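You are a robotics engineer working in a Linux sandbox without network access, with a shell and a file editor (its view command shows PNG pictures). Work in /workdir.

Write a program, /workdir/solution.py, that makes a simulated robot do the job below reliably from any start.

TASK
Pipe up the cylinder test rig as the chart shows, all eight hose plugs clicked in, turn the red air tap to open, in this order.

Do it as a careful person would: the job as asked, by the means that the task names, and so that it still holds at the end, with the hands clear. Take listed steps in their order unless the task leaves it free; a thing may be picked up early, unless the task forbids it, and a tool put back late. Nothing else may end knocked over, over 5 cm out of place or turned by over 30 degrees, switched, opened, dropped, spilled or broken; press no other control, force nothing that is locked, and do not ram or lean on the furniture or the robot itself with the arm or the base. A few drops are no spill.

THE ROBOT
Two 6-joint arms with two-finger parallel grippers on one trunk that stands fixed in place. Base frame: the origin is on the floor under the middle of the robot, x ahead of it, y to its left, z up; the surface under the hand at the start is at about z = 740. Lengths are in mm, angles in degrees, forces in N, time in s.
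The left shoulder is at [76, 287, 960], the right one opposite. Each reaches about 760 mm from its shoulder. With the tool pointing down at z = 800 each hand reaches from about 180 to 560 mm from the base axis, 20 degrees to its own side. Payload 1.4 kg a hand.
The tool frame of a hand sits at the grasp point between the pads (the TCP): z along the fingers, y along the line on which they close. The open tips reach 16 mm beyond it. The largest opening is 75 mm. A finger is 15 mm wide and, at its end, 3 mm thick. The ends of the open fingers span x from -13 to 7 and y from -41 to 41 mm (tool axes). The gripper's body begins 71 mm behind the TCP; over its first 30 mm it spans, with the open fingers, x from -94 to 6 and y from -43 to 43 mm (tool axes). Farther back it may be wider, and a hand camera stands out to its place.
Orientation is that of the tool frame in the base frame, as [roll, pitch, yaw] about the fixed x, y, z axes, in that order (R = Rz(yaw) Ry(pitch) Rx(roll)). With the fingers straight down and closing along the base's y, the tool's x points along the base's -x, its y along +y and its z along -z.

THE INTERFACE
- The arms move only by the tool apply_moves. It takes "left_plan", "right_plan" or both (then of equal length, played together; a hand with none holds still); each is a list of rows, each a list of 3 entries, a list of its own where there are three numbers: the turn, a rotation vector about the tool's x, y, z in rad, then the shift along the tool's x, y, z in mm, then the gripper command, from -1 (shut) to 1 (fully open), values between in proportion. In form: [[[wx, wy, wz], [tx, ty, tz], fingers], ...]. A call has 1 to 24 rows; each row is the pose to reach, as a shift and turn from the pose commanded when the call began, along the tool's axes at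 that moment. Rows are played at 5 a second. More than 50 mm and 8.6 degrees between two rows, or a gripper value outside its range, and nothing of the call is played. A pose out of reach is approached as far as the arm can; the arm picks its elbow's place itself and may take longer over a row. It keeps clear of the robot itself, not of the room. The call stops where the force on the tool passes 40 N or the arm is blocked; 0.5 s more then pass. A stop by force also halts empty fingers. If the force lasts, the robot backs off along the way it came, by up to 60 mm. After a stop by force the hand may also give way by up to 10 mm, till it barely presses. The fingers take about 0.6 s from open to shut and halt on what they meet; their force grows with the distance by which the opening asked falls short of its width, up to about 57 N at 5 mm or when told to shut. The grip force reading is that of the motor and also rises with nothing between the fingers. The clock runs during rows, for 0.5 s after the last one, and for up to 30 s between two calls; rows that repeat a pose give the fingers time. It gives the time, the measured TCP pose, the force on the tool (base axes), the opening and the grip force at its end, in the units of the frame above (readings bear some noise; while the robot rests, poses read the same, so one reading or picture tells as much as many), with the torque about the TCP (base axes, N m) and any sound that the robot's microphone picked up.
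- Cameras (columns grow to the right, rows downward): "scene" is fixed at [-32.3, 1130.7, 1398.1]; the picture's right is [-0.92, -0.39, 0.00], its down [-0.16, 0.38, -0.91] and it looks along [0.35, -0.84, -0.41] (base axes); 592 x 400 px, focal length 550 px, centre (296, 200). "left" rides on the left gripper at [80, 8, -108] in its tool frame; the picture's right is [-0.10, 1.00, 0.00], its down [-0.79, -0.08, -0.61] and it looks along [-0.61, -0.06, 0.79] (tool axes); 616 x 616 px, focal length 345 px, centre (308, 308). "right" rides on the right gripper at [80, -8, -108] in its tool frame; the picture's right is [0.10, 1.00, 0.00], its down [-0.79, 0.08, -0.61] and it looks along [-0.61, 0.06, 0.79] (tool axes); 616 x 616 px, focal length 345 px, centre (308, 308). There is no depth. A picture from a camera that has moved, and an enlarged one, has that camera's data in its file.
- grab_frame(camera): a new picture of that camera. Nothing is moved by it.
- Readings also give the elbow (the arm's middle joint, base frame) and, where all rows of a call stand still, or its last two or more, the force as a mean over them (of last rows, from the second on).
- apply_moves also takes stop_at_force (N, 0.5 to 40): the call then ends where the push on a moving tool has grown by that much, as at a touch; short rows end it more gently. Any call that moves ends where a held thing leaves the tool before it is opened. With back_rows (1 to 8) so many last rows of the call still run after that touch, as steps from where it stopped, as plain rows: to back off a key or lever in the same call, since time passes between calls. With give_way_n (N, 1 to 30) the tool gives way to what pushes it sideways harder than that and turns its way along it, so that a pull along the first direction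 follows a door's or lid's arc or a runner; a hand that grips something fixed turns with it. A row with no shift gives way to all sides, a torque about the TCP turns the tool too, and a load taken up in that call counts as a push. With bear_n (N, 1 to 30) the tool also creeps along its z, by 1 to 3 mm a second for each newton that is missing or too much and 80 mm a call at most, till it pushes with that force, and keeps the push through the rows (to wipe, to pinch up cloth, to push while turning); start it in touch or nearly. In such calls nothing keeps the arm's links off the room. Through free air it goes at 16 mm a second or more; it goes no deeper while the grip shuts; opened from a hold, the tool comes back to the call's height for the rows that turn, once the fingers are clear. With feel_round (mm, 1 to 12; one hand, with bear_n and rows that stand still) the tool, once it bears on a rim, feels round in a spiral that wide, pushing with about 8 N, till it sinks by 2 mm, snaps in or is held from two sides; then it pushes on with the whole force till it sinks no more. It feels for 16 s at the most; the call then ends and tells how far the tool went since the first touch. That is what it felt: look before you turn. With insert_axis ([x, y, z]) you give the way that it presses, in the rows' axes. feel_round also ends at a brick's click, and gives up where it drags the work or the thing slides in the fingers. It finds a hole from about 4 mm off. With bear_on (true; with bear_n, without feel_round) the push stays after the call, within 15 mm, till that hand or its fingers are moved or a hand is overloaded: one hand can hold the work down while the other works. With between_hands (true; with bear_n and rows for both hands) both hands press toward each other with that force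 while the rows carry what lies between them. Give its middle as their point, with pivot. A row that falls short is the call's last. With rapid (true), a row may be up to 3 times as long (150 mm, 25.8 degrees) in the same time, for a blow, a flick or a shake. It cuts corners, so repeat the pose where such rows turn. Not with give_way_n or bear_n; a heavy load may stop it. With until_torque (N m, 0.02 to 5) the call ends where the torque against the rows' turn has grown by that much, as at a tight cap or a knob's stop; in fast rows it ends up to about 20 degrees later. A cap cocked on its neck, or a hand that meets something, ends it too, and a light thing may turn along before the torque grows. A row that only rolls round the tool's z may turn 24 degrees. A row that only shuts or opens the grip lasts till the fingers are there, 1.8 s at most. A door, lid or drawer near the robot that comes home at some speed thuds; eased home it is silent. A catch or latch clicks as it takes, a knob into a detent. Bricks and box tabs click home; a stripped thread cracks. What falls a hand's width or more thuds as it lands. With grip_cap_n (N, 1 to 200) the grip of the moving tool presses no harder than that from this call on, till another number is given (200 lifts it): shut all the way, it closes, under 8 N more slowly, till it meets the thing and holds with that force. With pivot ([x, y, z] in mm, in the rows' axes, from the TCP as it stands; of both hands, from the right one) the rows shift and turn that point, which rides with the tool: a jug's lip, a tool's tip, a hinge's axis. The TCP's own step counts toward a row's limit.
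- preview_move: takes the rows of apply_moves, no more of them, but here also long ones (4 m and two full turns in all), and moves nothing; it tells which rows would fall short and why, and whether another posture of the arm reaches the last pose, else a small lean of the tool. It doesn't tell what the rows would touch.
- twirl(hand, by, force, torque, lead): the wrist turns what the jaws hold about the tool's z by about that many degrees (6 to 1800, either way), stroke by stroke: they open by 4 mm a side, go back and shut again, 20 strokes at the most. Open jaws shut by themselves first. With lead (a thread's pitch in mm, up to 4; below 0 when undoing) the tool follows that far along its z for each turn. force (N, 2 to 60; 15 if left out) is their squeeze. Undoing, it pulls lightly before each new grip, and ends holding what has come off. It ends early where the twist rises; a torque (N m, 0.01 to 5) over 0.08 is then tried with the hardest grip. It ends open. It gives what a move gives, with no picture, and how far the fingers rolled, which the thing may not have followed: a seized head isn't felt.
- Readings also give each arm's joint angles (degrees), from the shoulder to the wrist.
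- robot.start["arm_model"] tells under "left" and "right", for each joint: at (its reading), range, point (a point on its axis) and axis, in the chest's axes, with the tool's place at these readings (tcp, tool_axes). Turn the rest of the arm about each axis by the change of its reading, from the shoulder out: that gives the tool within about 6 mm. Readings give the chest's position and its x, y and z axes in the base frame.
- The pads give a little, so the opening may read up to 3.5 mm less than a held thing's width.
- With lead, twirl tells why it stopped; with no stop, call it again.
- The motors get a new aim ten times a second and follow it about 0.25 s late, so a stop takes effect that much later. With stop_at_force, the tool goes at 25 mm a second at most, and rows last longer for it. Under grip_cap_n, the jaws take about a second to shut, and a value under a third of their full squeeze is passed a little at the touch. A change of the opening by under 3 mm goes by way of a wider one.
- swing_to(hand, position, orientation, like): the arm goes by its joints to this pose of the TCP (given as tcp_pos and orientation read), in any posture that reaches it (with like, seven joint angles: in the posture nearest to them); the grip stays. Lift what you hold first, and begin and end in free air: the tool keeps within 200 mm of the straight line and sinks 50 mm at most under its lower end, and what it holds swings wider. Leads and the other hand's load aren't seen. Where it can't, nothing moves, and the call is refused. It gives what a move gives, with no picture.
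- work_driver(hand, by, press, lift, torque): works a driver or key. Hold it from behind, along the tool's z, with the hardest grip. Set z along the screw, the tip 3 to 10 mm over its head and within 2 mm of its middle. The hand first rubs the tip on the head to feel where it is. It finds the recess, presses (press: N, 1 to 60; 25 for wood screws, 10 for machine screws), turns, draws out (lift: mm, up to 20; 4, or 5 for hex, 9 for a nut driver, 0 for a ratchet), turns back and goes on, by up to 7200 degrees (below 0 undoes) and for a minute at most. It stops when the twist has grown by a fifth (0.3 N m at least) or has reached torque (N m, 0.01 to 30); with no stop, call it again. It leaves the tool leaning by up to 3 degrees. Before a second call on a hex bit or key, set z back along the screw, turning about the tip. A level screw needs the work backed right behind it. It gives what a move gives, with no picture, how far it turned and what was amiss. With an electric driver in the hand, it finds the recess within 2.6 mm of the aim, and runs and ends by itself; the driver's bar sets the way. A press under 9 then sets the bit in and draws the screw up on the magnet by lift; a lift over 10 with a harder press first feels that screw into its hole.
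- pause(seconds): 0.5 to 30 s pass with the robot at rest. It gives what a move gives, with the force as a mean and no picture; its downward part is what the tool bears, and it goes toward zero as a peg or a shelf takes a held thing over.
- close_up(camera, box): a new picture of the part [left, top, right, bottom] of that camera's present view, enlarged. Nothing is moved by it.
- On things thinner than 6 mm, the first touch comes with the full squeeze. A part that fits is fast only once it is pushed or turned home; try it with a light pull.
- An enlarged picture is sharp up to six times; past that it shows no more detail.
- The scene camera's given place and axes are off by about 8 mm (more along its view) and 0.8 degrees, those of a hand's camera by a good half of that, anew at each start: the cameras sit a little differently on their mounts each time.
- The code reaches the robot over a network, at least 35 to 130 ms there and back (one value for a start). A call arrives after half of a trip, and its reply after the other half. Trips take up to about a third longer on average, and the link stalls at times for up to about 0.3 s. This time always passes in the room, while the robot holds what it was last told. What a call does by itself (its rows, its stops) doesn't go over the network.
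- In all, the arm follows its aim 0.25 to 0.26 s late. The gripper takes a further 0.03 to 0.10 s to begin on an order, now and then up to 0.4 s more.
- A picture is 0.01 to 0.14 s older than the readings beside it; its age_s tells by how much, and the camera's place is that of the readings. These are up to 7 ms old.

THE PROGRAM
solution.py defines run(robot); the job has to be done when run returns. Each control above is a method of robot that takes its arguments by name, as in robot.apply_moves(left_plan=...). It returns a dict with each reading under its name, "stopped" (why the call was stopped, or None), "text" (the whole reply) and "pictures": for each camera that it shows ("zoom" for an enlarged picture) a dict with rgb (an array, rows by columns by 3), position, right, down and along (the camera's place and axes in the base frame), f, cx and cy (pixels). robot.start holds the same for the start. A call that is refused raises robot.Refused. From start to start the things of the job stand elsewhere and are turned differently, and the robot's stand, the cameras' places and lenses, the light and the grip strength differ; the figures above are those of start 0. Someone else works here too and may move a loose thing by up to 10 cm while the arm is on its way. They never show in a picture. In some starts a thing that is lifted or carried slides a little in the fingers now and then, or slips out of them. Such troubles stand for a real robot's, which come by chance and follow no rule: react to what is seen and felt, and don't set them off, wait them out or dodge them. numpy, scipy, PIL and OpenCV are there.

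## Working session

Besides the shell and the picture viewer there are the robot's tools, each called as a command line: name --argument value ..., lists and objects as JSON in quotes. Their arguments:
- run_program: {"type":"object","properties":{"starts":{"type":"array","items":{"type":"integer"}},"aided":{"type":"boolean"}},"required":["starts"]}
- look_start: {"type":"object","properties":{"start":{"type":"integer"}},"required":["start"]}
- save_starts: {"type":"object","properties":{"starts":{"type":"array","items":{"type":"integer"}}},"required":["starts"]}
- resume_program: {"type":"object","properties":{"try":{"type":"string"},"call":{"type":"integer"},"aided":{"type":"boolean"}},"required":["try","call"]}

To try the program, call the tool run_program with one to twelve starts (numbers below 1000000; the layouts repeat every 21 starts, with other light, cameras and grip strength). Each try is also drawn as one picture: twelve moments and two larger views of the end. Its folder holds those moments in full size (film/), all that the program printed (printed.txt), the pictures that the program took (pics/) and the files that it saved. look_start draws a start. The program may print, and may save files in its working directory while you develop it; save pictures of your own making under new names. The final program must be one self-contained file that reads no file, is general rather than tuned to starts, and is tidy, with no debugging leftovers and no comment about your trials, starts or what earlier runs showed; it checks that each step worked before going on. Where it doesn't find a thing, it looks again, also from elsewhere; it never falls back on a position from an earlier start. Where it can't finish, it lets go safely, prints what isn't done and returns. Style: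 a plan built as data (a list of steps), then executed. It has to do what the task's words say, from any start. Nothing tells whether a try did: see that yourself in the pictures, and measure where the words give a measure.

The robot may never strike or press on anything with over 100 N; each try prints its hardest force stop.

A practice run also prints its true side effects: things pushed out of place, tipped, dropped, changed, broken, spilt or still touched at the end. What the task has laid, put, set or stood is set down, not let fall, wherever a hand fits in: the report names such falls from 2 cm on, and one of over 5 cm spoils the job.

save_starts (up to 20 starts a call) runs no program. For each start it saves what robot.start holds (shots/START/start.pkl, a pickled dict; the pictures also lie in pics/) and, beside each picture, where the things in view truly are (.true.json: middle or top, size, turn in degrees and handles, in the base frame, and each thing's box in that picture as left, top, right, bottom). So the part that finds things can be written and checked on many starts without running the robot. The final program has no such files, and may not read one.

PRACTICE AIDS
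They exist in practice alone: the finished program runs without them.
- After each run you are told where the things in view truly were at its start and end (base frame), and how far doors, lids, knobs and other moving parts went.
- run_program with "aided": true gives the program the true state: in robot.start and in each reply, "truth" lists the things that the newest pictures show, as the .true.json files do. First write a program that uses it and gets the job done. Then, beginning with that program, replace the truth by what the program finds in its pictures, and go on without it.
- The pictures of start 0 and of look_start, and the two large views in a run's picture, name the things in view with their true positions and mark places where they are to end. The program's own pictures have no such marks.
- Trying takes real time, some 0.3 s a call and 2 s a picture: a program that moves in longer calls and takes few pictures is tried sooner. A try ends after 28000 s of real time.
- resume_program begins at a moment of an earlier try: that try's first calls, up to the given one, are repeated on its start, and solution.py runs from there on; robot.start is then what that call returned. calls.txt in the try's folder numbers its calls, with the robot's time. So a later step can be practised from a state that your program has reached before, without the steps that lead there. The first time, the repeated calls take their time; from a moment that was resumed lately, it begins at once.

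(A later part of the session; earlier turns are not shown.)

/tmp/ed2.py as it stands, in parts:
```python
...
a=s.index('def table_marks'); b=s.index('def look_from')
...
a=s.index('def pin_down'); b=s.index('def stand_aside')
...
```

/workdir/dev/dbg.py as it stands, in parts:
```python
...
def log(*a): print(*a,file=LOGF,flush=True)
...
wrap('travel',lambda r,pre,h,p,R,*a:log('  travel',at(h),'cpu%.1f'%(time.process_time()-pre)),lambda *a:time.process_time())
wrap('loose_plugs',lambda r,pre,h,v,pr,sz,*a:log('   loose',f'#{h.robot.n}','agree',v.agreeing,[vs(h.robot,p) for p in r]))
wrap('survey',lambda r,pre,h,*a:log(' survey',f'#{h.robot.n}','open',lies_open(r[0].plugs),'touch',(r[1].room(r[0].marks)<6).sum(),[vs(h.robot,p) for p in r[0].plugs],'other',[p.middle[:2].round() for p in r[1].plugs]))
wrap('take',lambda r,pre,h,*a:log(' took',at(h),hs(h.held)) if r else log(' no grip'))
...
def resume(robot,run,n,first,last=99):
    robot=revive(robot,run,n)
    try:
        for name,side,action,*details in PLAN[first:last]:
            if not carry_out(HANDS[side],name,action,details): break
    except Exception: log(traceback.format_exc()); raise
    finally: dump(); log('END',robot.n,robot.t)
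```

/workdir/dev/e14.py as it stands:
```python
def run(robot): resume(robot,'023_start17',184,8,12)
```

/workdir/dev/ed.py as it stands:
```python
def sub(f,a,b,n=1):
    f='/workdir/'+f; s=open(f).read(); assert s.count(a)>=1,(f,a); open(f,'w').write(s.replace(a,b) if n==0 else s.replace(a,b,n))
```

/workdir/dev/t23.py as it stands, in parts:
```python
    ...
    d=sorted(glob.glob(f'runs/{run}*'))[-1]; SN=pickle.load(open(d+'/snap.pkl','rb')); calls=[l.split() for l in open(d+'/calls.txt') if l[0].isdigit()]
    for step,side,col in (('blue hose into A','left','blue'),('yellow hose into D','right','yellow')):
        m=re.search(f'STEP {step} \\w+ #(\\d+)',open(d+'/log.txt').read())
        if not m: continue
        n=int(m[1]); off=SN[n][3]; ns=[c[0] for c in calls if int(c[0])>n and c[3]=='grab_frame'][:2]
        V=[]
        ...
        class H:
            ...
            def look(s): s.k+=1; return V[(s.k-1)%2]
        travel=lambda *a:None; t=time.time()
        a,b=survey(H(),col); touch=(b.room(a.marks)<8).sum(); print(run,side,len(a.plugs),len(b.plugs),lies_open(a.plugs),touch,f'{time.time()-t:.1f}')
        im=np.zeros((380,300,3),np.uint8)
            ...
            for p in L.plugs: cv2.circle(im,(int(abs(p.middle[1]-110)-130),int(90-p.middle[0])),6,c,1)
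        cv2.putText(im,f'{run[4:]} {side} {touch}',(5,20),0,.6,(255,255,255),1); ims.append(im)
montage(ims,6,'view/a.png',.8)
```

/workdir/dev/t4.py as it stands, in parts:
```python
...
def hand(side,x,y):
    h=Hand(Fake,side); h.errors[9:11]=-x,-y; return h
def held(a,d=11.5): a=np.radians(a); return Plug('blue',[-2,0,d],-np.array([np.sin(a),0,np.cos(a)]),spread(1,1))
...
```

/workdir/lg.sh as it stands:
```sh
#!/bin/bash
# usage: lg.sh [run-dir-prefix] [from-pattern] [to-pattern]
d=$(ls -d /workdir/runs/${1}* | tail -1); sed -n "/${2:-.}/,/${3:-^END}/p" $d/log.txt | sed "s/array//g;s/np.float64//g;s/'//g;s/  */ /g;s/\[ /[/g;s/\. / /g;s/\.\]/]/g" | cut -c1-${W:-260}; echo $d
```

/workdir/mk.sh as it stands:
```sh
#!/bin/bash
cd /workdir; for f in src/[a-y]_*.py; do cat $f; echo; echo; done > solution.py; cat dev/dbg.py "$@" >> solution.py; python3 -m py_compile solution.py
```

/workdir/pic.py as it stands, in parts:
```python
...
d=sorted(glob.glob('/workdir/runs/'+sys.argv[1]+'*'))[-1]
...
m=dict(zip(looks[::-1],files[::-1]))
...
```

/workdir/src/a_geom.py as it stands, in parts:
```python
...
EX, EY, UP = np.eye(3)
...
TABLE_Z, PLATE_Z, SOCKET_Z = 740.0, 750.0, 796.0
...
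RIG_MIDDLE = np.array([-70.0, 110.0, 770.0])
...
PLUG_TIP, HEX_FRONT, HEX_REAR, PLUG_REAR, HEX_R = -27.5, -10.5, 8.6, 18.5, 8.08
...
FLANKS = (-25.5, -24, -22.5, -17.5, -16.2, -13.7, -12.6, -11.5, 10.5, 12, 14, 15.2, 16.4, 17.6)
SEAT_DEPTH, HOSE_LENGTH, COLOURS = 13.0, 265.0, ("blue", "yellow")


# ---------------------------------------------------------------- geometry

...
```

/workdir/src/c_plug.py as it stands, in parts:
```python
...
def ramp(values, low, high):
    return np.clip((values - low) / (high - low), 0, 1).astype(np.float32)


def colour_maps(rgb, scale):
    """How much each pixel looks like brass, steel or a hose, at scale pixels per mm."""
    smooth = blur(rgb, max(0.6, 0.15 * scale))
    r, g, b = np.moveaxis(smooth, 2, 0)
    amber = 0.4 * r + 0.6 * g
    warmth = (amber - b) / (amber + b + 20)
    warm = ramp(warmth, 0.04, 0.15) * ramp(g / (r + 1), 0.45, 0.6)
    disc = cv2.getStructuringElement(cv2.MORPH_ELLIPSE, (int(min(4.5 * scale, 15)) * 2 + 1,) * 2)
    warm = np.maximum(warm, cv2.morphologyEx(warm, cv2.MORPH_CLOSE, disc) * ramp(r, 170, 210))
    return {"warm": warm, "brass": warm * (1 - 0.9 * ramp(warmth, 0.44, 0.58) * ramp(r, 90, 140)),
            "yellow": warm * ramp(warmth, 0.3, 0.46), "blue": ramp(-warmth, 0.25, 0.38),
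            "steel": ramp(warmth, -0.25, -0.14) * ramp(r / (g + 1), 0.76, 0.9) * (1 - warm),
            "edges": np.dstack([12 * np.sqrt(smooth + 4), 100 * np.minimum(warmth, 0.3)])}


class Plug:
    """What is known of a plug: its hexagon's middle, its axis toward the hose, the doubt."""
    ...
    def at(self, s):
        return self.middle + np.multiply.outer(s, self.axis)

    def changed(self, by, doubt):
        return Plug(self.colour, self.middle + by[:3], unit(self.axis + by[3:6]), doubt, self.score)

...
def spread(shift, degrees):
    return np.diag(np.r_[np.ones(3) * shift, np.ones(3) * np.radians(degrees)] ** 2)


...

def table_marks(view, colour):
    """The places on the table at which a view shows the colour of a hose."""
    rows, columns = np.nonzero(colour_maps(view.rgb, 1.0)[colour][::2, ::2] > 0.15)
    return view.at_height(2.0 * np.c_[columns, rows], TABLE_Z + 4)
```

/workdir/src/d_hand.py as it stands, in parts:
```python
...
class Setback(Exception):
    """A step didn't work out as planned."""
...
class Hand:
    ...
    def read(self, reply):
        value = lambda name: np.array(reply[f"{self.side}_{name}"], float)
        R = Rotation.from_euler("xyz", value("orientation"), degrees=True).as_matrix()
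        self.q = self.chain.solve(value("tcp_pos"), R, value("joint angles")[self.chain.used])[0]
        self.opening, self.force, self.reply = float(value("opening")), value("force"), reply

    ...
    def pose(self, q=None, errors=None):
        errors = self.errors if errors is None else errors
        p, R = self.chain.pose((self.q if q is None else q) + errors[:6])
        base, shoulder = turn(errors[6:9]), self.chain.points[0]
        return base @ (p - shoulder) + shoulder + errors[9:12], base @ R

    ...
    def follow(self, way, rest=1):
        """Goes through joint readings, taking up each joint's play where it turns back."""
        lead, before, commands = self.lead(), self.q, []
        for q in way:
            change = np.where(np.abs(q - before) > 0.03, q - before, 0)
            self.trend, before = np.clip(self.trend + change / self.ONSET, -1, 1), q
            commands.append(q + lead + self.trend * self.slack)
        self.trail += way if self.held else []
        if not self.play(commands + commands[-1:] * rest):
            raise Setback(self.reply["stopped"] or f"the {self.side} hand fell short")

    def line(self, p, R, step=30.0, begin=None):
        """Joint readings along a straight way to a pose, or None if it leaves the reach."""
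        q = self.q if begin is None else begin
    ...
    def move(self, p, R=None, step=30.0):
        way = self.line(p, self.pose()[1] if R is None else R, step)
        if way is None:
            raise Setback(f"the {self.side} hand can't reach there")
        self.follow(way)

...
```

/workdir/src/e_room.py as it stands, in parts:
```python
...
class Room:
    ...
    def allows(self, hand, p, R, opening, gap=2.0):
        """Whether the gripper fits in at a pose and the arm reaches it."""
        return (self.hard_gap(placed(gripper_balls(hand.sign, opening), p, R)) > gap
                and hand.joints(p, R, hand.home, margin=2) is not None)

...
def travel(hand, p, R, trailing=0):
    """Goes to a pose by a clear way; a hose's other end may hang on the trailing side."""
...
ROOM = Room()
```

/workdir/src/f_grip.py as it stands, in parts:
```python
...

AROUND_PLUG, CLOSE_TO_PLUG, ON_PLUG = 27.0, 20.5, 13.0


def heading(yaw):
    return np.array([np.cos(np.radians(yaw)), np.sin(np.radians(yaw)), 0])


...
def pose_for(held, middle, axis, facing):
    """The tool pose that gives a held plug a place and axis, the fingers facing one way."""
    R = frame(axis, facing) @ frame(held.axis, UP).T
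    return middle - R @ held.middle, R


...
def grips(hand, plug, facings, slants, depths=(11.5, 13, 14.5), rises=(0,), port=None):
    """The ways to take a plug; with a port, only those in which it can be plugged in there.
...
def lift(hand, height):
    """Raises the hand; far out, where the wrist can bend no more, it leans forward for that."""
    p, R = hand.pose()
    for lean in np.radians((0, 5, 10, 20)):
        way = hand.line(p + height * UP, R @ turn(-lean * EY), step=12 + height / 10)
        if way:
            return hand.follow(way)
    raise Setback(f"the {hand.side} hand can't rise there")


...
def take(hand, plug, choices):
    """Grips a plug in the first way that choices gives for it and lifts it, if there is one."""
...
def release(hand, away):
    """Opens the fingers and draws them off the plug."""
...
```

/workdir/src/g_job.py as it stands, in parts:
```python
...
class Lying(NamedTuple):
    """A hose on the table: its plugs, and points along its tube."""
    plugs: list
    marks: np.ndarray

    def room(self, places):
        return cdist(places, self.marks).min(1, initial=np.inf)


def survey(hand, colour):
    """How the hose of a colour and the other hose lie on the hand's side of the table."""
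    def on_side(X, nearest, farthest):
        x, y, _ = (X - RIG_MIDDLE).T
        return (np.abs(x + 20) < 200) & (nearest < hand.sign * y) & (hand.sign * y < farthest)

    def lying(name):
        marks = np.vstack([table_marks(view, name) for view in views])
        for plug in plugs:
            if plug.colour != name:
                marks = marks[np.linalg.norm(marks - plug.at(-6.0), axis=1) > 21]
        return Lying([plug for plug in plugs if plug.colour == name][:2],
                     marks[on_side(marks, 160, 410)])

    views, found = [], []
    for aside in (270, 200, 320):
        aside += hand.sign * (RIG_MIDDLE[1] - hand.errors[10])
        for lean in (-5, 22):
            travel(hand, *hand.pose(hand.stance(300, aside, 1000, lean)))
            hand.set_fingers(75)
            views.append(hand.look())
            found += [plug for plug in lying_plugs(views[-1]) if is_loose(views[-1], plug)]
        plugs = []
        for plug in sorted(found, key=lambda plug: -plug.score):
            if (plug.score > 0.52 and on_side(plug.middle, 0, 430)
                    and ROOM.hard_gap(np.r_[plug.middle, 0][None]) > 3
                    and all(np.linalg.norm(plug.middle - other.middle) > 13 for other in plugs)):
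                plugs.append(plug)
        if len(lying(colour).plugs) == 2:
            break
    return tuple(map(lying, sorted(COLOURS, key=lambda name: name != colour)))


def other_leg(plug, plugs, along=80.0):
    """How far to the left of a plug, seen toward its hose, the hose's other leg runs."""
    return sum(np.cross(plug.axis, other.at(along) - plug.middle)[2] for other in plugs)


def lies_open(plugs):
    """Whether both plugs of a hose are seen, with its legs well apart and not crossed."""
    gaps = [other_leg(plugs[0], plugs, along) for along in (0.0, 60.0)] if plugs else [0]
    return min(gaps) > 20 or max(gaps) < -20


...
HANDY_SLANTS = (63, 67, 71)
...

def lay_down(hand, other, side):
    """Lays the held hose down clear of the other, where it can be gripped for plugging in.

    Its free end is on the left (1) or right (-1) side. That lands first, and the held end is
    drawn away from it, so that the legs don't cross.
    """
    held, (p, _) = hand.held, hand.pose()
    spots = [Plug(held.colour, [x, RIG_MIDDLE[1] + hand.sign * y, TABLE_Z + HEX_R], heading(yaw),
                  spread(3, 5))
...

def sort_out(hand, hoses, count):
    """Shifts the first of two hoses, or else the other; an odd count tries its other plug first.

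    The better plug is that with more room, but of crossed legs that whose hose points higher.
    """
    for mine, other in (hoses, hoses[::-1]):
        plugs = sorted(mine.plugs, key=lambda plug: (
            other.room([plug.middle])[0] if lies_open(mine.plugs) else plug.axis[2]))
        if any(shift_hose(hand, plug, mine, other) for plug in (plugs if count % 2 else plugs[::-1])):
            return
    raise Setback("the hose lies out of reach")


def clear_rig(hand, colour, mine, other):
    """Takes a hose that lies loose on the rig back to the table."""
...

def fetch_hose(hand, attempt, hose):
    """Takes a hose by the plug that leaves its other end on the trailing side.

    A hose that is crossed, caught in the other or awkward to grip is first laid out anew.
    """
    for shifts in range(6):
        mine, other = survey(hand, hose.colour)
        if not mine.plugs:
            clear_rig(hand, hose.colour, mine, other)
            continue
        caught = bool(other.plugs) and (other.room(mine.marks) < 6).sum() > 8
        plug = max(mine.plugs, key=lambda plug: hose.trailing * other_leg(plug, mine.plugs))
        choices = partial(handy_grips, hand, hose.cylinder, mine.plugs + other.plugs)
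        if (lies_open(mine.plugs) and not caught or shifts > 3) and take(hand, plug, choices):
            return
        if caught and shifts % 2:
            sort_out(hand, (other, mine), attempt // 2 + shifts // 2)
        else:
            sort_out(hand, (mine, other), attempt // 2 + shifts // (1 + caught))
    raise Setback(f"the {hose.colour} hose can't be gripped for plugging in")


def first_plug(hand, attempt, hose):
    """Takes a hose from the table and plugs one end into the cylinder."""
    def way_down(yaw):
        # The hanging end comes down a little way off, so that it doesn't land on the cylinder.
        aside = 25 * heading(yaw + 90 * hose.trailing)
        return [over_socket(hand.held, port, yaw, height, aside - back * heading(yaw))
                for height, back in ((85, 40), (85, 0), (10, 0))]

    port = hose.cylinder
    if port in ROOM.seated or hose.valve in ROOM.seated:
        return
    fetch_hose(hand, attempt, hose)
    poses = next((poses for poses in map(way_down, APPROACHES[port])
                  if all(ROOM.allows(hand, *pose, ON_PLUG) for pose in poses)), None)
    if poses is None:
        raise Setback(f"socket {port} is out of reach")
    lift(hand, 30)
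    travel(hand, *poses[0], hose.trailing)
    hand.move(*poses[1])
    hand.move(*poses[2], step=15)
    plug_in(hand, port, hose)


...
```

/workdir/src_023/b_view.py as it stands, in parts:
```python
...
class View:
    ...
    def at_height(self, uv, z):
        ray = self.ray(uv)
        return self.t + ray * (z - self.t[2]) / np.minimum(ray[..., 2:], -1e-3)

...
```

View /workdir/view/a.png

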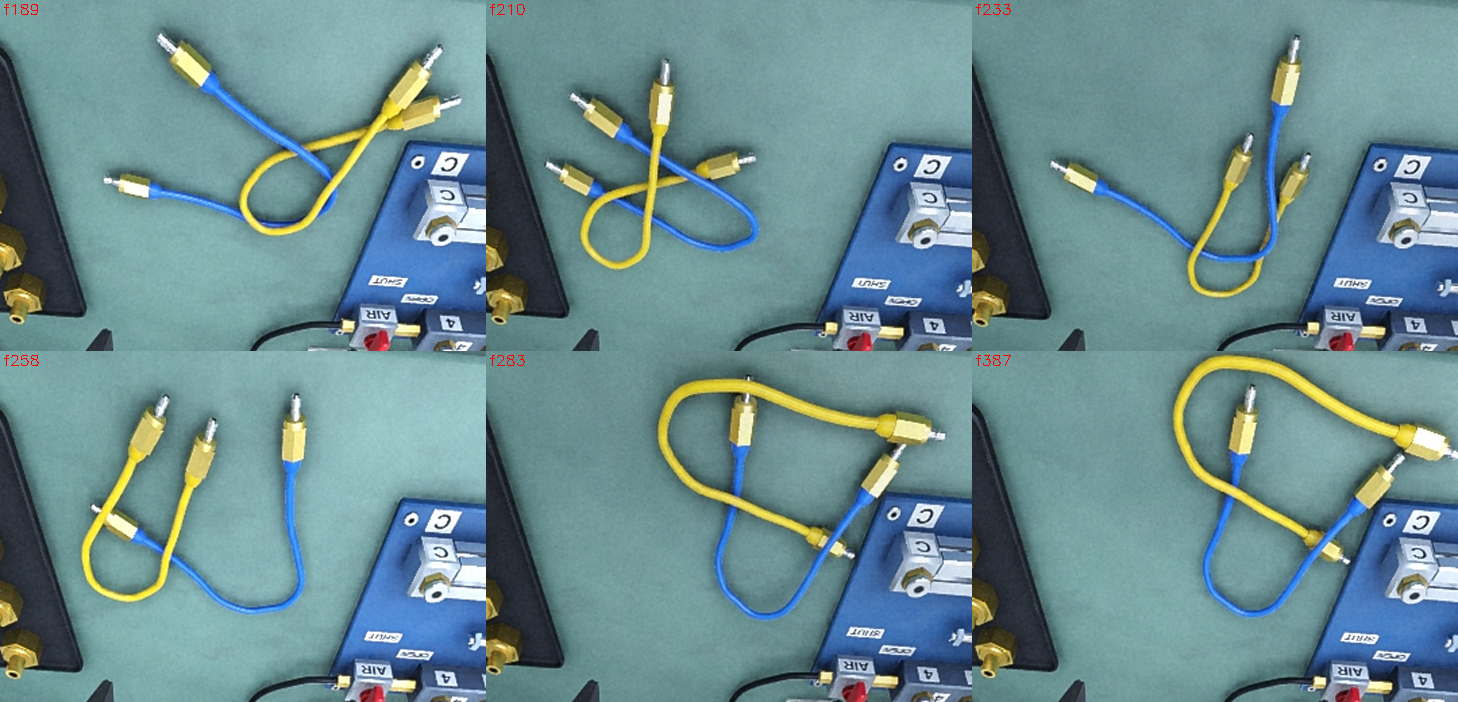

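```bash
cd /workdir && cat > /tmp/ed7.py <<'E'
exec(open('/workdir/dev/ed.py').read())
f='src/c_plug.py'
s=open('/workdir/'+f).read(); a=s.index('def table_marks')
s=s[:a]+'''def table_marks(view, colour):
    """Where on the table a view shows a hose's colour, and where the other colour covers it."""
    maps = colour_maps(view.rgb, 1.0)
    tube, other = (maps[name] > 0.15 for name in sorted(COLOURS, key=lambda name: name != colour))
    bridged = cv2.morphologyEx(tube.astype(np.uint8), cv2.MORPH_CLOSE, disc(9)) > 0
    return [view.at_height(np.argwhere(mask)[:, ::-1], TABLE_Z + 4)
            for mask in (tube, bridged & other & ~tube)]
'''
open('/workdir/'+f,'w').write(s)
sub(f,'''def colour_maps(''','''def disc(radius):
    return cv2.getStructuringElement(cv2.MORPH_ELLIPSE, (2 * int(radius) + 1,) * 2)


def colour_maps(''')
sub(f,'''    disc = cv2.getStructuringElement(cv2.MORPH_ELLIPSE, (int(min(4.5 * scale, 15)) * 2 + 1,) * 2)
    warm = np.maximum(warm, cv2.morphologyEx(warm, cv2.MORPH_CLOSE, disc) * ramp(r, 170, 210))
''','''    glints = cv2.morphologyEx(warm, cv2.MORPH_CLOSE, disc(min(4.5 * scale, 15))) * ramp(r, 170, 210)
    warm = np.maximum(warm, glints)
''')
f='src/g_job.py'
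sub(f,'''    """A hose on the table: its plugs, and points along its tube."""
    plugs: list
    marks: np.ndarray
''','''    """A hose on the table: its plugs, points along its tube, whether the other lies over it."""
    plugs: list
    marks: np.ndarray
    covered: bool
''')
sub(f,'''    def lying(name):
        marks = np.vstack([table_marks(view, name) for view in views])
        for plug in plugs:
            if plug.colour != name:
                marks = marks[np.linalg.norm(marks - plug.at(-6.0), axis=1) > 21]
        return Lying([plug for plug in plugs if plug.colour == name][:2],
                     marks[on_side(marks, 160, 410)])
''','''    def lying(name):
        marks, covered = map(np.vstack, zip(*(table_marks(view, name) for view in views)))
        for plug in plugs:
            if plug.colour == "blue":       # its brass passes for a piece of yellow tube
                marks, covered = (X[np.linalg.norm(X - plug.at(-3.0), axis=1) > 21]
                                  for X in (marks, covered))
        return Lying([plug for plug in plugs if plug.colour == name][:2],
                     marks[on_side(marks, 160, 410)][::4], on_side(covered, 160, 410).sum() > 8)
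''')
sub(f,"        if len(lying(colour).plugs) == 2:","        if sum(plug.colour == colour for plug in plugs) > 1:")
s=open('/workdir/dev/t23.py').read()
s=s.replace("for step,side,col in (('blue hose into A','left','blue'),('yellow hose into D','right','yellow')):\n        m=re.search(f'STEP {step} \\\\w+ #(\\\\d+)',open(d+'/log.txt').read())\n        if not m: continue\n        n=int(m[1]); off=SN[n][3];","for n,side,col in cases(d):\n        k=max(k for k in SN if k<=n); SN[n]=SN[k]; off=SN[n][3];")
s=s.replace("ims=[]\n","""ims=[]
def cases(d):
    L=open(d+'/log.txt').read()
    if d[5:8]>'025': return [(int(n)-4,'right','yellow') for n in re.findall(r'survey #(\\d+)',L)][:6]
    return [(int(m[1]),side,col) for step,side,col in (('blue hose into A','left','blue'),('yellow hose into D','right','yellow')) for m in [re.search(f'STEP {step} \\\\w+ #(\\\\d+)',L)] if m]
_tm=table_marks; COV=[]
def table_marks(v,c): r=_tm(v,c); COV.append((c,r[1])); return r
""",1)
s=s.replace("lies_open(a.plugs),touch","lies_open(a.plugs),'covered',a.covered,b.covered,touch").replace("t=time.time()\n","t=time.time(); COV.clear()\n")
s=s.replace("        cv2.putText","        for c,Xs in COV:\n            for X in Xs: cv2.circle(im,(int(H.sign*(X[1]-110)-130),int(90-X[0])),1,(255,255,255) if c==col else (0,128,255),-1)\n        cv2.putText").replace("{side} {touch}'","{side} {a.covered:d}{b.covered:d}'").replace("{a.covered:d}{b.covered:d}","{int(a.covered)}{int(b.covered)}")
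open('/workdir/dev/t23.py','w').write(s)
E
python3 /tmp/ed7.py; python3 dev/t23.py 023_start17 023_start18 023_start11 023_start12 022_start4 022_start6 022_start7 020_start2 020_start13 027
```

```text
023_start17 left 2 2 True covered False False 26 4.9
023_start17 right 2 2 False covered False False 195 7.6
023_start18 left 2 2 True covered False False 0 3.0
023_start18 right 2 2 True covered False False 43 6.3
023_start11 left 2 2 True covered False False 17 4.5
023_start11 right 2 2 True covered False False 0 6.0
023_start12 left 2 2 True covered False False 1 3.7
023_start12 right 2 2 True covered False True 23 6.3
022_start4 left 2 2 True covered False False 34 3.2
022_start4 right 2 2 True covered False False 0 5.4
022_start6 left 2 2 True covered False False 22 3.8
022_start6 right 2 2 True covered False False 0 8.7
022_start7 left 2 2 True covered True False 26 3.8
022_start7 right 2 2 True covered False False 0 7.2
020_start2 left 2 2 True covered False False 0 3.9
020_start2 right 2 2 True covered False False 0 8.0
020_start13 left 2 2 True covered False False 0 2.8
020_start13 right 2 2 True covered False False 0 5.2
027 right 2 2 False covered False False 193 5.7
027 right 2 2 False covered False True 180 6.9
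027 right 2 2 True covered False True 62 9.5
027 right 2 2 True covered False True 27 8.2
027 right 2 2 True covered False True 52 8.0
027 right 2 2 True covered True True 75 8.7
```

View /workdir/view/a.png

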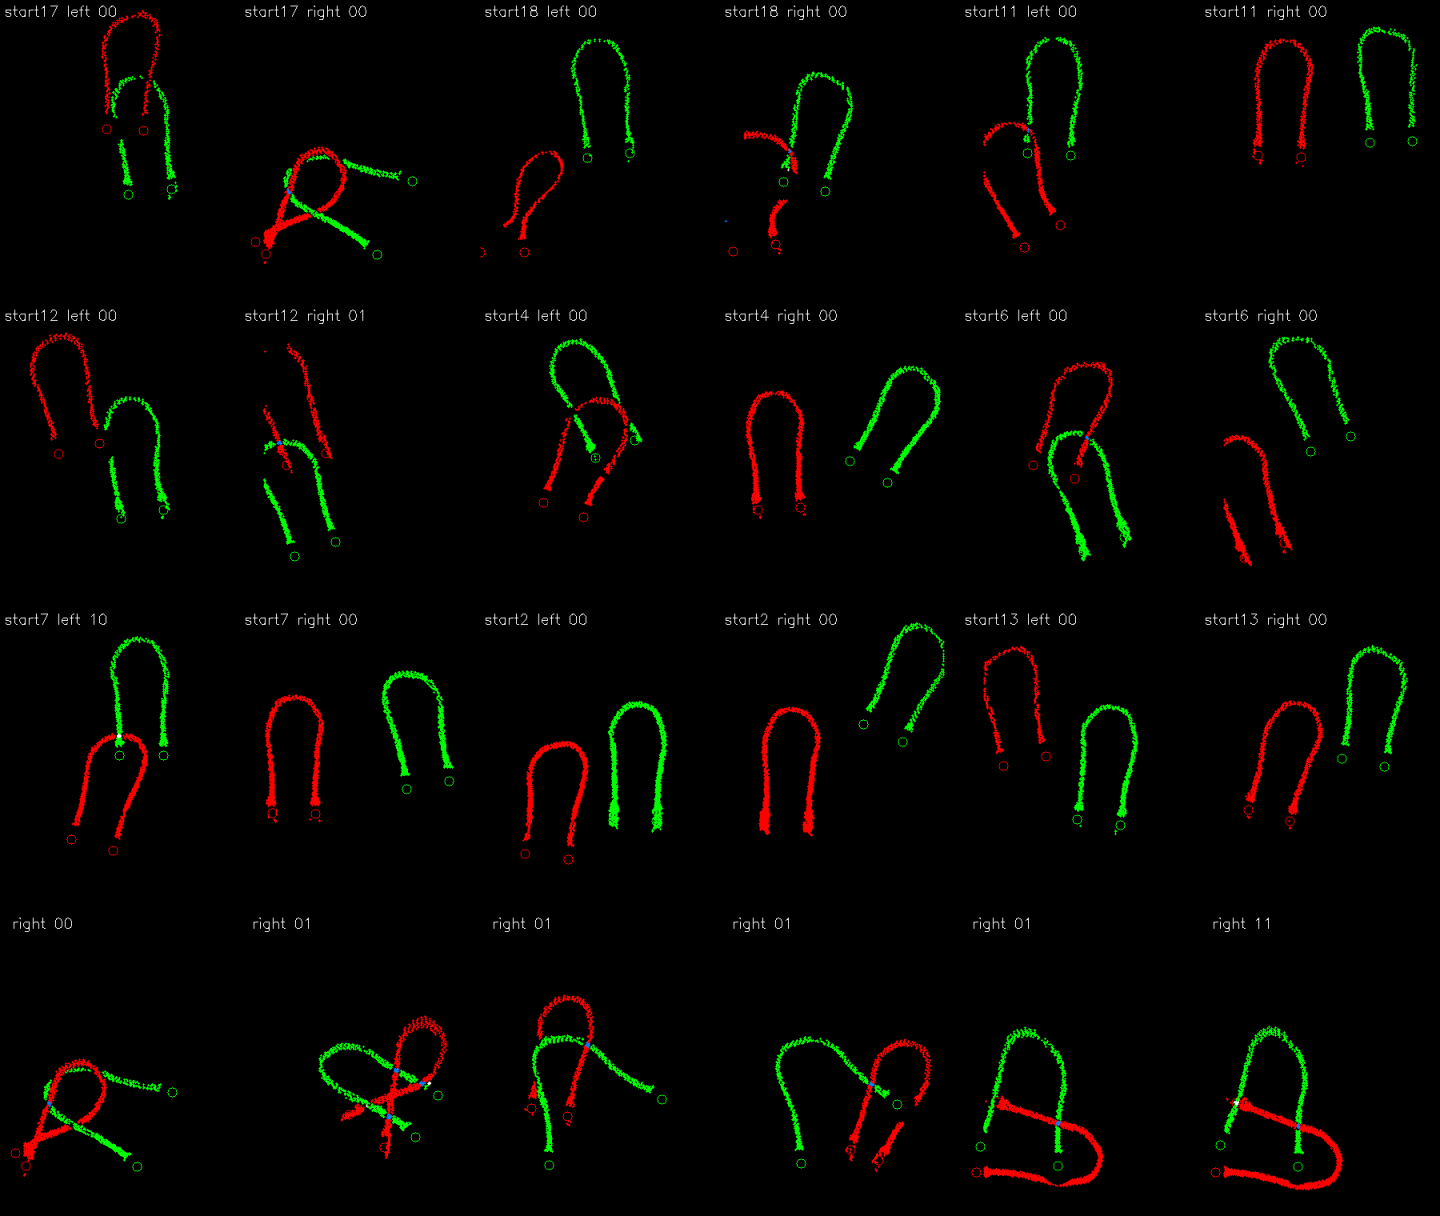

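```bash
cd /workdir && cat > /tmp/ed8.py <<'E'
exec(open('/workdir/dev/ed.py').read())
f='src/c_plug.py'
s=open('/workdir/'+f).read(); a=s.index('def table_marks')
s=s[:a]+'''def beside_rig(X, side, nearest, farthest):
    """Whether places lie on the table to the left (1) or right (-1) of the rig's middle."""
    x, y, _ = np.moveaxis(X - RIG_MIDDLE, -1, 0)
    return (np.abs(x + 20) < 200) & (nearest < side * y) & (side * y < farthest)


def trace_tube(view, colour, side, plugs):
    """Places along a tube on the table, and whether the other tube cuts it in two in the view."""
    X = view.at_height(np.dstack(np.indices(view.rgb.shape[:2])[::-1]), TABLE_Z + 4)
    maps = colour_maps(view.rgb, 1.0)
    masks = {name: (maps[name] > 0.1) & beside_rig(X, side, 160, 410) for name in COLOURS}
    for plug in plugs:
        if plug.colour == "blue":
            masks["yellow"] &= np.linalg.norm(X - plug.at(-3.0), axis=2) > 19
    tube = masks.pop(colour)
    at_other = cv2.dilate(masks.popitem()[1].astype(np.uint8), disc(7)) > 0
    pieces = cv2.connectedComponents(cv2.dilate(tube.astype(np.uint8), disc(1)))[1]
    return X[tube][::4], (np.bincount(pieces[tube & at_other]) > 3).sum() > 1
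'''
open('/workdir/'+f,'w').write(s)
f='src/g_job.py'
s=open('/workdir/'+f).read(); a=s.index('    def on_side'); b=s.index('    views, found = [], []')
s=s[:a]+'''    def lying(name):
        marks, cuts = zip(*(trace_tube(view, name, hand.sign, plugs) for view in views))
        return Lying([plug for plug in plugs if plug.colour == name][:2], np.vstack(marks), any(cuts))

'''+s[b:]
open('/workdir/'+f,'w').write(s)
sub(f,'on_side(plug.middle, 0, 430)','beside_rig(plug.middle, hand.sign, 0, 430)')
sub('dev/t23.py',"_tm=table_marks; COV=[]\ndef table_marks(v,c): r=_tm(v,c); COV.append((c,r[1])); return r","_tm=trace_tube; COV=[]; CUT=[]\ndef trace_tube(*a): r=_tm(*a); CUT.append(int(r[1])); return r")
sub('dev/t23.py',"COV.clear()","CUT.clear()")
sub('dev/t23.py',"a.covered,b.covered,touch","CUT,touch")
E
python3 /tmp/ed8.py; python3 dev/t23.py 023_start17 023_start18 023_start11 023_start12 022_start4 > /tmp/o1.txt & python3 dev/t23.py 022_start6 022_start7 020_start2 027 026; wait; cat /tmp/o1.txt
```

```text
022_start6 left 2 2 True covered [0, 0, 1, 1] 27 6.0
022_start6 right 2 2 True covered [0, 0, 0, 0] 0 8.1
022_start7 left 2 2 True covered [1, 1, 0, 0] 27 4.7
022_start7 right 2 2 True covered [0, 0, 0, 0] 0 7.5
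020_start2 left 2 2 True covered [0, 0, 0, 0] 0 3.6
020_start2 right 2 2 True covered [0, 0, 0, 0] 0 8.0
027 right 2 2 False covered [0, 0, 1, 1] 202 8.0
027 right 2 2 False covered [1, 1, 1, 1] 168 9.1
027 right 2 2 True covered [1, 1, 1, 1] 54 10.9
027 right 2 2 True covered [0, 0, 1, 1] 33 8.0
027 right 2 2 True covered [0, 0, 1, 1] 53 8.2
027 right 2 2 True covered [1, 1, 1, 1] 73 6.9
026 right 2 2 False covered [0, 0, 1, 1] 203 5.9
026 right 2 2 False covered [0, 0, 1, 1] 195 6.2
026 right 2 2 False covered [0, 0, 1, 1] 123 6.1
026 right 2 2 False covered [0, 0, 1, 1] 128 6.0
026 right 2 2 False covered [0, 0, 1, 1] 143 6.2
026 right 2 2 False covered [0, 0, 1, 1] 152 6.8
023_start17 left 2 2 True covered [0, 0, 1, 1] 36 5.4
023_start17 right 2 2 False covered [0, 0, 1, 1] 186 9.5
023_start18 left 2 2 True covered [0, 0, 0, 0] 0 4.7
023_start18 right 2 2 True covered [0, 0, 1, 1] 47 7.1
023_start11 left 2 2 True covered [0, 0, 1, 1] 16 5.4
023_start11 right 2 2 True covered [0, 0, 0, 0] 0 9.1
023_start12 left 2 2 True covered [0, 0, 0, 0] 2 5.8
023_start12 right 2 2 True covered [0, 0, 1, 1] 28 7.5
022_start4 left 2 2 True covered [0, 1, 1, 1] 35 4.1
022_start4 right 2 2 True covered [0, 0, 0, 0] 0 7.6
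```

```bash
cd /workdir && cat > /tmp/ed9.py <<'E'
exec(open('/workdir/dev/ed.py').read())
f='src/g_job.py'
s=open('/workdir/'+f).read(); a=s.index('def lay_down'); b=s.index('def sort_out')
s=s[:a]+'''def free_spots(hand, other, side, yaws):
    """Places for the held plug on the table, first those that leave its hose the most room."""
    def cost(spot):
        leg = spot.at(np.array([0.0, 55, 110]))
        legs = np.r_[leg, leg + 65 * side * np.cross(UP, spot.axis)]
        aside = hand.sign * (legs[:, 1] - RIG_MIDDLE[1])
        room = np.min([other.room(legs), aside - 140, 420 - aside, legs[:, 0] + 280], 0)
        crowding = (np.maximum(45 - room, 0) ** 2).sum()
        return np.linalg.norm(spot.middle - here) + 200 * (1 - spot.axis[0]) ** 0.5 + crowding / 5

    here = hand.pose()[0]
    places = itertools.product(range(-230, -110, 20), range(195, 360, 20), yaws)
    return sorted((Plug(hand.held.colour, [x, RIG_MIDDLE[1] + hand.sign * y, TABLE_Z + HEX_R],
                        heading(yaw), spread(3, 5)) for x, y, yaw in places), key=cost)


def lay_down(hand, other, side):
    """Lays the held hose down clear of the other, if it can so that it is then handy to grip.

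    Its free end is on the left (1) or right (-1) side. That lands first, and the held end is
    drawn away from it, so that the legs don't cross.
    """
    def handy(spot):
        return all(any(grips(hand, spot.changed(np.r_[x, 0, 0, 0, 0, 0], spot.doubt), [-UP],
                             HANDY_SLANTS[:1])) for x in (-12, 12))

    for yaws, suits in (((0, -15, 15), handy), (range(-120, 121, 30), bool)):
        for spot in free_spots(hand, other, side, yaws):
            down, R = pose_for(hand.held, spot.middle, spot.axis, -UP)
            across = side * np.cross(UP, spot.axis)
            way = [down + 20 * spot.axis + 30 * across + 90 * UP, down + 25 * across + 30 * UP]
            if (ROOM.allows(hand, down, R, AROUND_PLUG, gap=-3)
                    and all(ROOM.allows(hand, place, R, AROUND_PLUG) for place in way)
                    and suits(spot)):
                travel(hand, way[0], R)
                for place, step in ((way[1], 15), (down + 8 * UP, 10), (down, 4)):
                    hand.move(place, R, step)
                return release(hand, -R[:, 2])
    raise Setback("there is no free spot for the hose")


def shift_hose(hand, plug, mine, other):
    """Moves a hose by a plug to a free spot of the table; tells whether it could be gripped."""
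    if not take(hand, plug, partial(any_grips, hand, mine.plugs + other.plugs)):
        return False
    lift(hand, 160 if mine.covered or not lies_open(mine.plugs) else 60)
    lay_down(hand, other, np.sign(other_leg(plug, mine.plugs)))
    return True


'''+s[b:]
a=s.index('def fetch_hose'); b=s.index('def first_plug')
s=s[:a]+'''def fetch_hose(hand, attempt, hose):
    """Takes a hose by the plug that leaves its other end on the trailing side.

    A hose that lies over it is first moved away, and so is the hose itself where its legs
    cross or the plug is awkward to grip.
    """
    for shifts in range(8):
        mine, other = survey(hand, hose.colour)
        if not mine.plugs:
            clear_rig(hand, hose.colour, mine, other)
            continue
        covered = mine.covered and other.plugs
        plug = max(mine.plugs, key=lambda plug: hose.trailing * other_leg(plug, mine.plugs))
        choices = partial(handy_grips, hand, hose.cylinder, mine.plugs + other.plugs)
        if (lies_open(mine.plugs) and not covered or shifts > 5) and take(hand, plug, choices):
            return
        other_first = covered and (shifts % 2 or not other.covered)
        sort_out(hand, (other, mine) if other_first else (mine, other), (attempt + shifts) // 2)
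    raise Setback(f"the {hose.colour} hose can't be gripped for plugging in")


'''+s[b:]
open('/workdir/'+f,'w').write(s)
sub('src/f_grip.py','for lean in np.radians((0, 5, 10, 20)):','for lean in np.radians((0, 5, 10, 20, 30, 45)):')
sub('dev/dbg.py',"'touch',(r[1].room(r[0].marks)<6).sum()","'covered',r[0].covered,r[1].covered")
E
python3 /tmp/ed9.py; ./mk.sh dev/e14.py
```

```text
(no output)
```

resume_program --try "023_start17" --call 184 --aided true

```text
start 17: the program crashed; ended at 396 s after 80 calls; force stops 0; side effects: none; picture: runs/028_start17/film.png
truly, at the start (base frame, mm): yellow air hose middle [505.0, 412.0, 744.0]; yellow hose plug middle [418.0, 450.0, 748.0], turned 84.0 degrees; yellow hose plug middle [410.0, 396.0, 748.0], turned 83.0 degrees; blue air hose middle [582.0, 397.0, 747.0]; blue hose plug middle [490.0, 414.0, 749.0], turned 95.0 degrees; blue hose plug middle [493.0, 369.0, 748.0], turned 91.0 degrees; yellow air hose middle [410.0, -107.0, 750.0]; yellow hose plug middle [355.0, -40.0, 749.0], turned -152.0 degrees; yellow hose plug middle [337.0, -55.0, 748.0], turned -114.0 degrees; blue air hose middle [422.0, -140.0, 747.0]; blue hose plug middle [338.0, -200.0, 748.0], turned 143.0 degrees; blue hose plug middle [433.0, -245.0, 748.0], turned 169.0 degrees; red air tap middle [566.0, -5.0, 796.0], turned to 0.0 degrees (shut 0.0, open -90.0); valve bonnet middle [381.0, -372.0, 767.0], turned 90.0 degrees; valve bonnet middle [444.0, -370.0, 767.0], turned 85.0 degrees; valve bonnet middle [504.0, -372.0, 767.0], turned 91.0 degrees
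truly, at the end (base frame, mm): yellow air hose middle [539.0, 174.0, 895.0]; yellow hose plug middle [569.0, 220.0, 806.0], turned 26.0 degrees; yellow hose plug middle [494.0, 135.0, 806.0], turned 132.0 degrees; blue air hose middle [540.0, 199.0, 895.0]; blue hose plug middle [494.0, 225.0, 806.0], turned 26.0 degrees; blue hose plug middle [569.0, 170.0, 806.0], turned 111.0 degrees; yellow air hose middle [456.0, 58.0, 879.0]; yellow hose plug middle [465.0, 52.0, 773.0], turned -33.0 degrees; yellow hose plug middle [419.0, 85.0, 806.0], turned -34.0 degrees; blue air hose middle [425.0, -135.0, 744.0]; blue hose plug middle [336.0, -190.0, 748.0], turned 139.0 degrees; blue hose plug middle [428.0, -239.0, 748.0], turned 164.0 degrees; red air tap middle [566.0, -5.0, 796.0], turned to 0.0 degrees (shut 0.0, open -90.0); piping chart middle [734.0, 159.0, 873.0], turned -87.0 degrees; valve bonnet middle [444.0, -370.0, 767.0], turned 85.0 degrees; valve bonnet middle [504.0, -372.0, 767.0], turned 91.0 degrees
truly, parts that move: red air tap turns from 0 (shut) to -90 (open) degrees: 0 at the start, 0 to 0 on the way, 0 at the end
yellow hose into D: stopped in row 2 (right hand): the held thing left the tool; the commanded pose is now the measured one
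Traceback (most recent call last):
  File "solution.py", line 1746, in run
    def run(robot): resume(robot,'023_start17',184,8,12)
                    ~~~~~~^^^^^^^^^^^^^^^^^^^^^^^^^^^^^^
  File "solution.py", line 1743, in resume
    if not carry_out(HANDS[side],name,action,details): break
           ~~~~~~~~~^^^^^^^^^^^^^^^^^^^^^^^^^^^^^^^^^
  File "solution.py", line 1721, in carry_out
    log('STEP',name,h.side,f'#{h.robot.n} t{h.robot.t:.0f}'); snapshot(h.robot); r=_co(h,name,action,details)
                                                                                   ~~~^^^^^^^^^^^^^^^^^^^^^^^
  File "solution.py", line 1601, in carry_out
    action(hand, attempt, *details)
    ~~~~~~^^^^^^^^^^^^^^^^^^^^^^^^^
  File "solution.py", line 1471, in second_plug
    plug = next(pin_down(hand, [(near, 130), (far, 280)][attempt % 2:], hose.look_yaw), None)
  File "solution.py", line 1265, in pin_down
    again = loose_plugs(hand, view, earlier.loosened(1.5, 5), 100, least=0.53)
  File "solution.py", line 1668, in g
    if after: after(r,pre,*a,**k)
              ~~~~~^^^^^^^^^^^^^^
TypeError: <lambda>() got an unexpected keyword argument 'least'
```

```bash
cd /workdir && W=260 ./lg.sh 028 | grep -v -E 'heldfit|^ travel|heard' | head -80
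```

```text
STEP yellow hose into D right #185 t273
 survey #189 open False covered False True [[-232.8 -51.1 749.4] az-25 t85 s0.80 d[-0.8 -1.1 1.4] Ty-114t87, [-217.4 -37.1 748.2] az-60 t93 s0.75 d[-3.4 -2.1 -0.8] Ty-152t97] other [([-232., -193]), ([-141., -237])]
 loose #193 agree 133 [[-232.4 -50.1 748.1] az-25 t87 s0.79 d[-0.4 -0.1 0.1] Ty-114t87, [-215.1 -35 749.1] az-62 t91 s0.58 d[-1.1 0 0.1] Ty-152t97]
 took #197 t295 [-239.2 -46.7 792.5][-25 8 -0] F[-0 0 -2] op0.0 [-9.7 0 15.3] a94.9 b0.0
 # 198 apply_moves STOP: stopped in row 2 (right hand): the held thing left the tool; the commanded pose is now the measured one {}
PRINT yellow hose into D: stopped in row 2 (right hand): the held thing left the tool; the commanded pose is now the measured one
 released #202 t301 [-246.5 -42.6 866.3][-25 9 1] F[-0 -1 -3] op26.9
 survey #207 open False covered False True [[-232.6 -51.6 748.2] az-23 t86 s0.77 d[-1.6 -1.6 0.2] Ty-112t86, [-213.8 -34.7 748.8] az-63 t92 s0.73 d[-0.8 -0.7 -0.2] Ty-154t96] other [([-227., -191]), ([-139., -238])]
 loose #211 agree 113 [[-231.4 -49.7 748.7] az-23 t85 s0.82 d[-0.4 0.3 0.7] Ty-112t86, [-214.2 -33.7 748.5] az-61 t95 s0.67 d[-1.2 0.3 -0.5] Ty-154t96]
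 took #215 t324 [-237.7 -50.1 791 ][-23 -0 -1] F[0 0 -1] op12.9 [-8.8 -0 13.6] a85.0 b0.0
 released #223 t338 [-212.1 -204.7 836.3][0 -5 -0] F[-0 -1 -1] op26.9
 laid
 survey #228 open True covered False True [[-214 -204.9 748.3] az-1 t89 s0.83 d[0 0.1 0.3] Ty-91t90, [-212.7 -247.3 748.1] az-10 t91 s0.82 d[0.3 -0.3 0.1] Ty-101t92] other [([-233., -182]), ([-140., -231])]
 loose #232 agree 10 [[-215.4 -207 750.8] az-1 t90 s0.92 d[-1.4 -2 2.8] Ty-91t90]
 took #238 t363 [-206.4 -206.5 789.1][-2 -27 -0] F[0 -0 -2] op12.9 [-0.5 -0 12.5] a63.2 b0.0
 held #244 t372 [-133.3 67.2 840.9][58 63 0] F[-0 0 2] op12.9 [-2.6 0.4 12.2] a62.4 b-0.1 | [-127.1 77.6 833.2] az-113 t1 s0.71 d[0.9 -0.4 0.2] Ty-34t1
 press D True [-0.2 0.2 3.1] (-1,1,-4.6|5) (-2,1,-8.6|6) (-2,-0,-11.1|12) (-3,-1,-13.9|15) (0,0,-12.7|-0) (-0,1,-12.8|3) (0,2,-10.5|-6) (-0,1,-12.7|2)
 released #258 t390 [-186.8 29 847.6][58 63 -1] F[2 3 -4] op26.9
STEP yellow hose into 3 right #258 t390
 loose #261 agree 188 [[-103.9 55.3 773.9] az-24 t9 s0.80 d[0.1 -1.7 0.9] Ty-33t9]
Traceback (most recent call last):
 File "solution.py", line 1743, in resume
 if not carry_out(HANDS[side],name,action,details): break
 ~~~~~~~~~^^^^^^^^^^^^^^^^^^^^^^^^^^^^^^^^^
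 File "solution.py", line 1721, in carry_out
 log(STEP,name,h.side,f#{h.robot.n} t{h.robot.t:.0f}); snapshot(h.robot); r=_co(h,name,action,details)
 ~~~^^^^^^^^^^^^^^^^^^^^^^^
 File "solution.py", line 1601, in carry_out
 action(hand, attempt, *details)
 ~~~~~~^^^^^^^^^^^^^^^^^^^^^^^^^
 File "solution.py", line 1471, in second_plug
 plug = next(pin_down(hand, [(near, 130), (far, 280)][attempt % 2:], hose.look_yaw), None)
 File "solution.py", line 1265, in pin_down
 again = loose_plugs(hand, view, earlier.loosened(1.5, 5), 100, least=0.53)
 File "solution.py", line 1668, in g
 if after: after(r,pre,*a,**k)
 ~~~~~^^^^^^^^^^^^^^
TypeError: <lambda>() got an unexpected keyword argument least

END 264 396.0
/workdir/runs/028_start17
```

```bash
cd /workdir && python3 - <<'E'
exec(open('/workdir/dev/ed.py').read())
sub('dev/dbg.py',"lambda r,pre,h,v,pr,sz,*a:log('   loose'","lambda r,pre,h,v,pr,sz,*a,**k:log('   loose'")
sub('src/d_hand.py','''            raise Setback(self.reply["stopped"] or f"the {self.side} hand fell short")
''','''            raise Setback(self.reply["stopped"] or f"the {self.side} hand fell short")
        if self.held and self.opening < ON_PLUG - 4:
            raise Setback(f"the {self.held.colour} plug has slipped out of the fingers")
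''')
sub('src/f_grip.py','''AROUND_PLUG, CLOSE_TO_PLUG, ON_PLUG = 27.0, 20.5, 13.0


''','')
sub('src/a_geom.py','''("blue", "yellow")
''','''("blue", "yellow")
# The fingers' opening to get round a plug, to do so in a tight spot, and while they hold it.
AROUND_PLUG, CLOSE_TO_PLUG, ON_PLUG = 27.0, 20.5, 13.0
''')
E
cat > dev/e14.py <<'E'
def run(robot): resume(robot,'028_start17',258,9)
E
./mk.sh dev/e14.py; head -8 src/f_grip.py
```

```text
# ---------------------------------------------------------------- handling a plug

def heading(yaw):
    return np.array([np.cos(np.radians(yaw)), np.sin(np.radians(yaw)), 0])


def frame(axis, facing):
    side = unit(np.cross(axis, facing))
```

resume_program --try "028_start17" --call 258 --aided true

```text
start 17: the program ran to its end; ended at 520 s after 96 calls; force stops 1, the hardest at 40 N; side effects: none; picture: runs/029_start17/film.png
truly, at the start (base frame, mm): yellow air hose middle [505.0, 412.0, 744.0]; yellow hose plug middle [418.0, 450.0, 748.0], turned 84.0 degrees; yellow hose plug middle [410.0, 396.0, 748.0], turned 83.0 degrees; blue air hose middle [582.0, 397.0, 747.0]; blue hose plug middle [490.0, 414.0, 749.0], turned 95.0 degrees; blue hose plug middle [493.0, 369.0, 748.0], turned 91.0 degrees; yellow air hose middle [410.0, -107.0, 750.0]; yellow hose plug middle [355.0, -40.0, 749.0], turned -152.0 degrees; yellow hose plug middle [337.0, -55.0, 748.0], turned -114.0 degrees; blue air hose middle [422.0, -140.0, 747.0]; blue hose plug middle [338.0, -200.0, 748.0], turned 143.0 degrees; blue hose plug middle [433.0, -245.0, 748.0], turned 169.0 degrees; red air tap middle [566.0, -5.0, 796.0], turned to 0.0 degrees (shut 0.0, open -90.0); valve bonnet middle [381.0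, -372.0, 767.0], turned 90.0 degrees; valve bonnet middle [444.0, -370.0, 767.0], turned 85.0 degrees; valve bonnet middle [504.0, -372.0, 767.0], turned 91.0 degrees
truly, at the end (base frame, mm): yellow air hose middle [539.0, 174.0, 895.0]; yellow hose plug middle [569.0, 220.0, 806.0], turned 26.0 degrees; yellow hose plug middle [494.0, 135.0, 806.0], turned 132.0 degrees; blue air hose middle [540.0, 199.0, 895.0]; blue hose plug middle [494.0, 225.0, 806.0], turned 26.0 degrees; blue hose plug middle [569.0, 170.0, 806.0], turned 111.0 degrees; yellow air hose middle [459.0, -84.0, 747.0]; yellow hose plug middle [367.0, -102.0, 749.0], turned -95.0 degrees; yellow hose plug middle [369.0, -58.0, 749.0], turned -89.0 degrees; blue air hose middle [418.0, -124.0, 750.0]; blue hose plug middle [343.0, -190.0, 749.0], turned 149.0 degrees; blue hose plug middle [422.0, -226.0, 748.0], turned 166.0 degrees; red air tap middle [566.0, -5.0, 796.0], turned to 0.0 degrees (shut 0.0, open -90.0); valve bonnet middle [381.0, -372.0, 767.0], turned 90.0 degrees; valve bonnet middle [444.0, -370.0, 767.0], turned 85.0 degrees; piping chart middle [734.0, 159.0, 873.0], turned -87.0 degrees
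truly, parts that move: red air tap turns from 0 (shut) to -90 (open) degrees: 0 at the start, 0 to 0 on the way, 0 at the end
yellow hose into 3: stopped in row 4 (right hand): the force on the tool passed its limit at 40 N (the readings are from after the stop); the commanded pose is now the measured one
yellow hose into 3: the free yellow plug isn't to be seen
yellow hose into 3: the free yellow plug isn't to be seen
yellow hose into 3: the free yellow plug isn't to be seen
yellow hose into 3: the free yellow plug isn't to be seen
yellow hose into 3: the free yellow plug isn't to be seen
```

```bash
cd /workdir && W=240 ./lg.sh 029 | grep -v -E 'heldfit|^ travel|heard' | head -70
```

```text
STEP yellow hose into 3 right #259 t390
 # 260 apply_moves STOP: stopped in row 4 (right hand): the force on the tool passed its limit at 40 N (the readings are from after the stop); the commanded pose is now the measured one {}
PRINT yellow hose into 3: stopped in row 4 (right hand): the force on the tool passed its limit at 40 N (the readings are from after the stop); the commanded pose is now the measured one
 released #263 t397 [-111.9 45.6 852.4][26 45 -6] F[5 4 -1] op26.9
 loose #267 agree 213 []
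 loose #270 agree 232 []
 loose #273 agree 247 []
 loose #276 agree 206 []
 loose #279 agree 121 [[-102.8 82.7 753.2] az-87 t68 s0.50 d[-27.8 -57.3 -52.8] Ty132t0]
PRINT yellow hose into 3: the free yellow plug isnt to be seen
 loose #283 agree 201 []
 loose #284 agree 201 []
 loose #287 agree 169 []
 loose #288 agree 169 []
 loose #291 agree 219 []
 loose #292 agree 219 []
 loose #295 agree 210 []
 loose #296 agree 210 []
 loose #299 agree 120 []
 loose #300 agree 120 []
PRINT yellow hose into 3: the free yellow plug isnt to be seen
 loose #304 agree 204 []
 loose #307 agree 233 []
 loose #310 agree 240 []
 loose #313 agree 214 []
 loose #316 agree 121 [[-99.9 87.2 752.3] az-85 t69 s0.51 d[-24.9 -52.8 -53.7] Ty132t0]
PRINT yellow hose into 3: the free yellow plug isnt to be seen
 loose #320 agree 199 []
 loose #321 agree 199 []
 loose #324 agree 184 []
 loose #325 agree 184 []
 loose #328 agree 215 []
 loose #329 agree 215 []
 loose #332 agree 211 []
 loose #333 agree 211 []
 loose #336 agree 120 []
 loose #337 agree 120 []
PRINT yellow hose into 3: the free yellow plug isnt to be seen
 loose #341 agree 210 []
 loose #344 agree 231 []
 loose #347 agree 246 []
 loose #350 agree 201 []
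 loose #353 agree 121 []
PRINT yellow hose into 3: the free yellow plug isnt to be seen
END 354 520.3
/workdir/runs/029_start17
```

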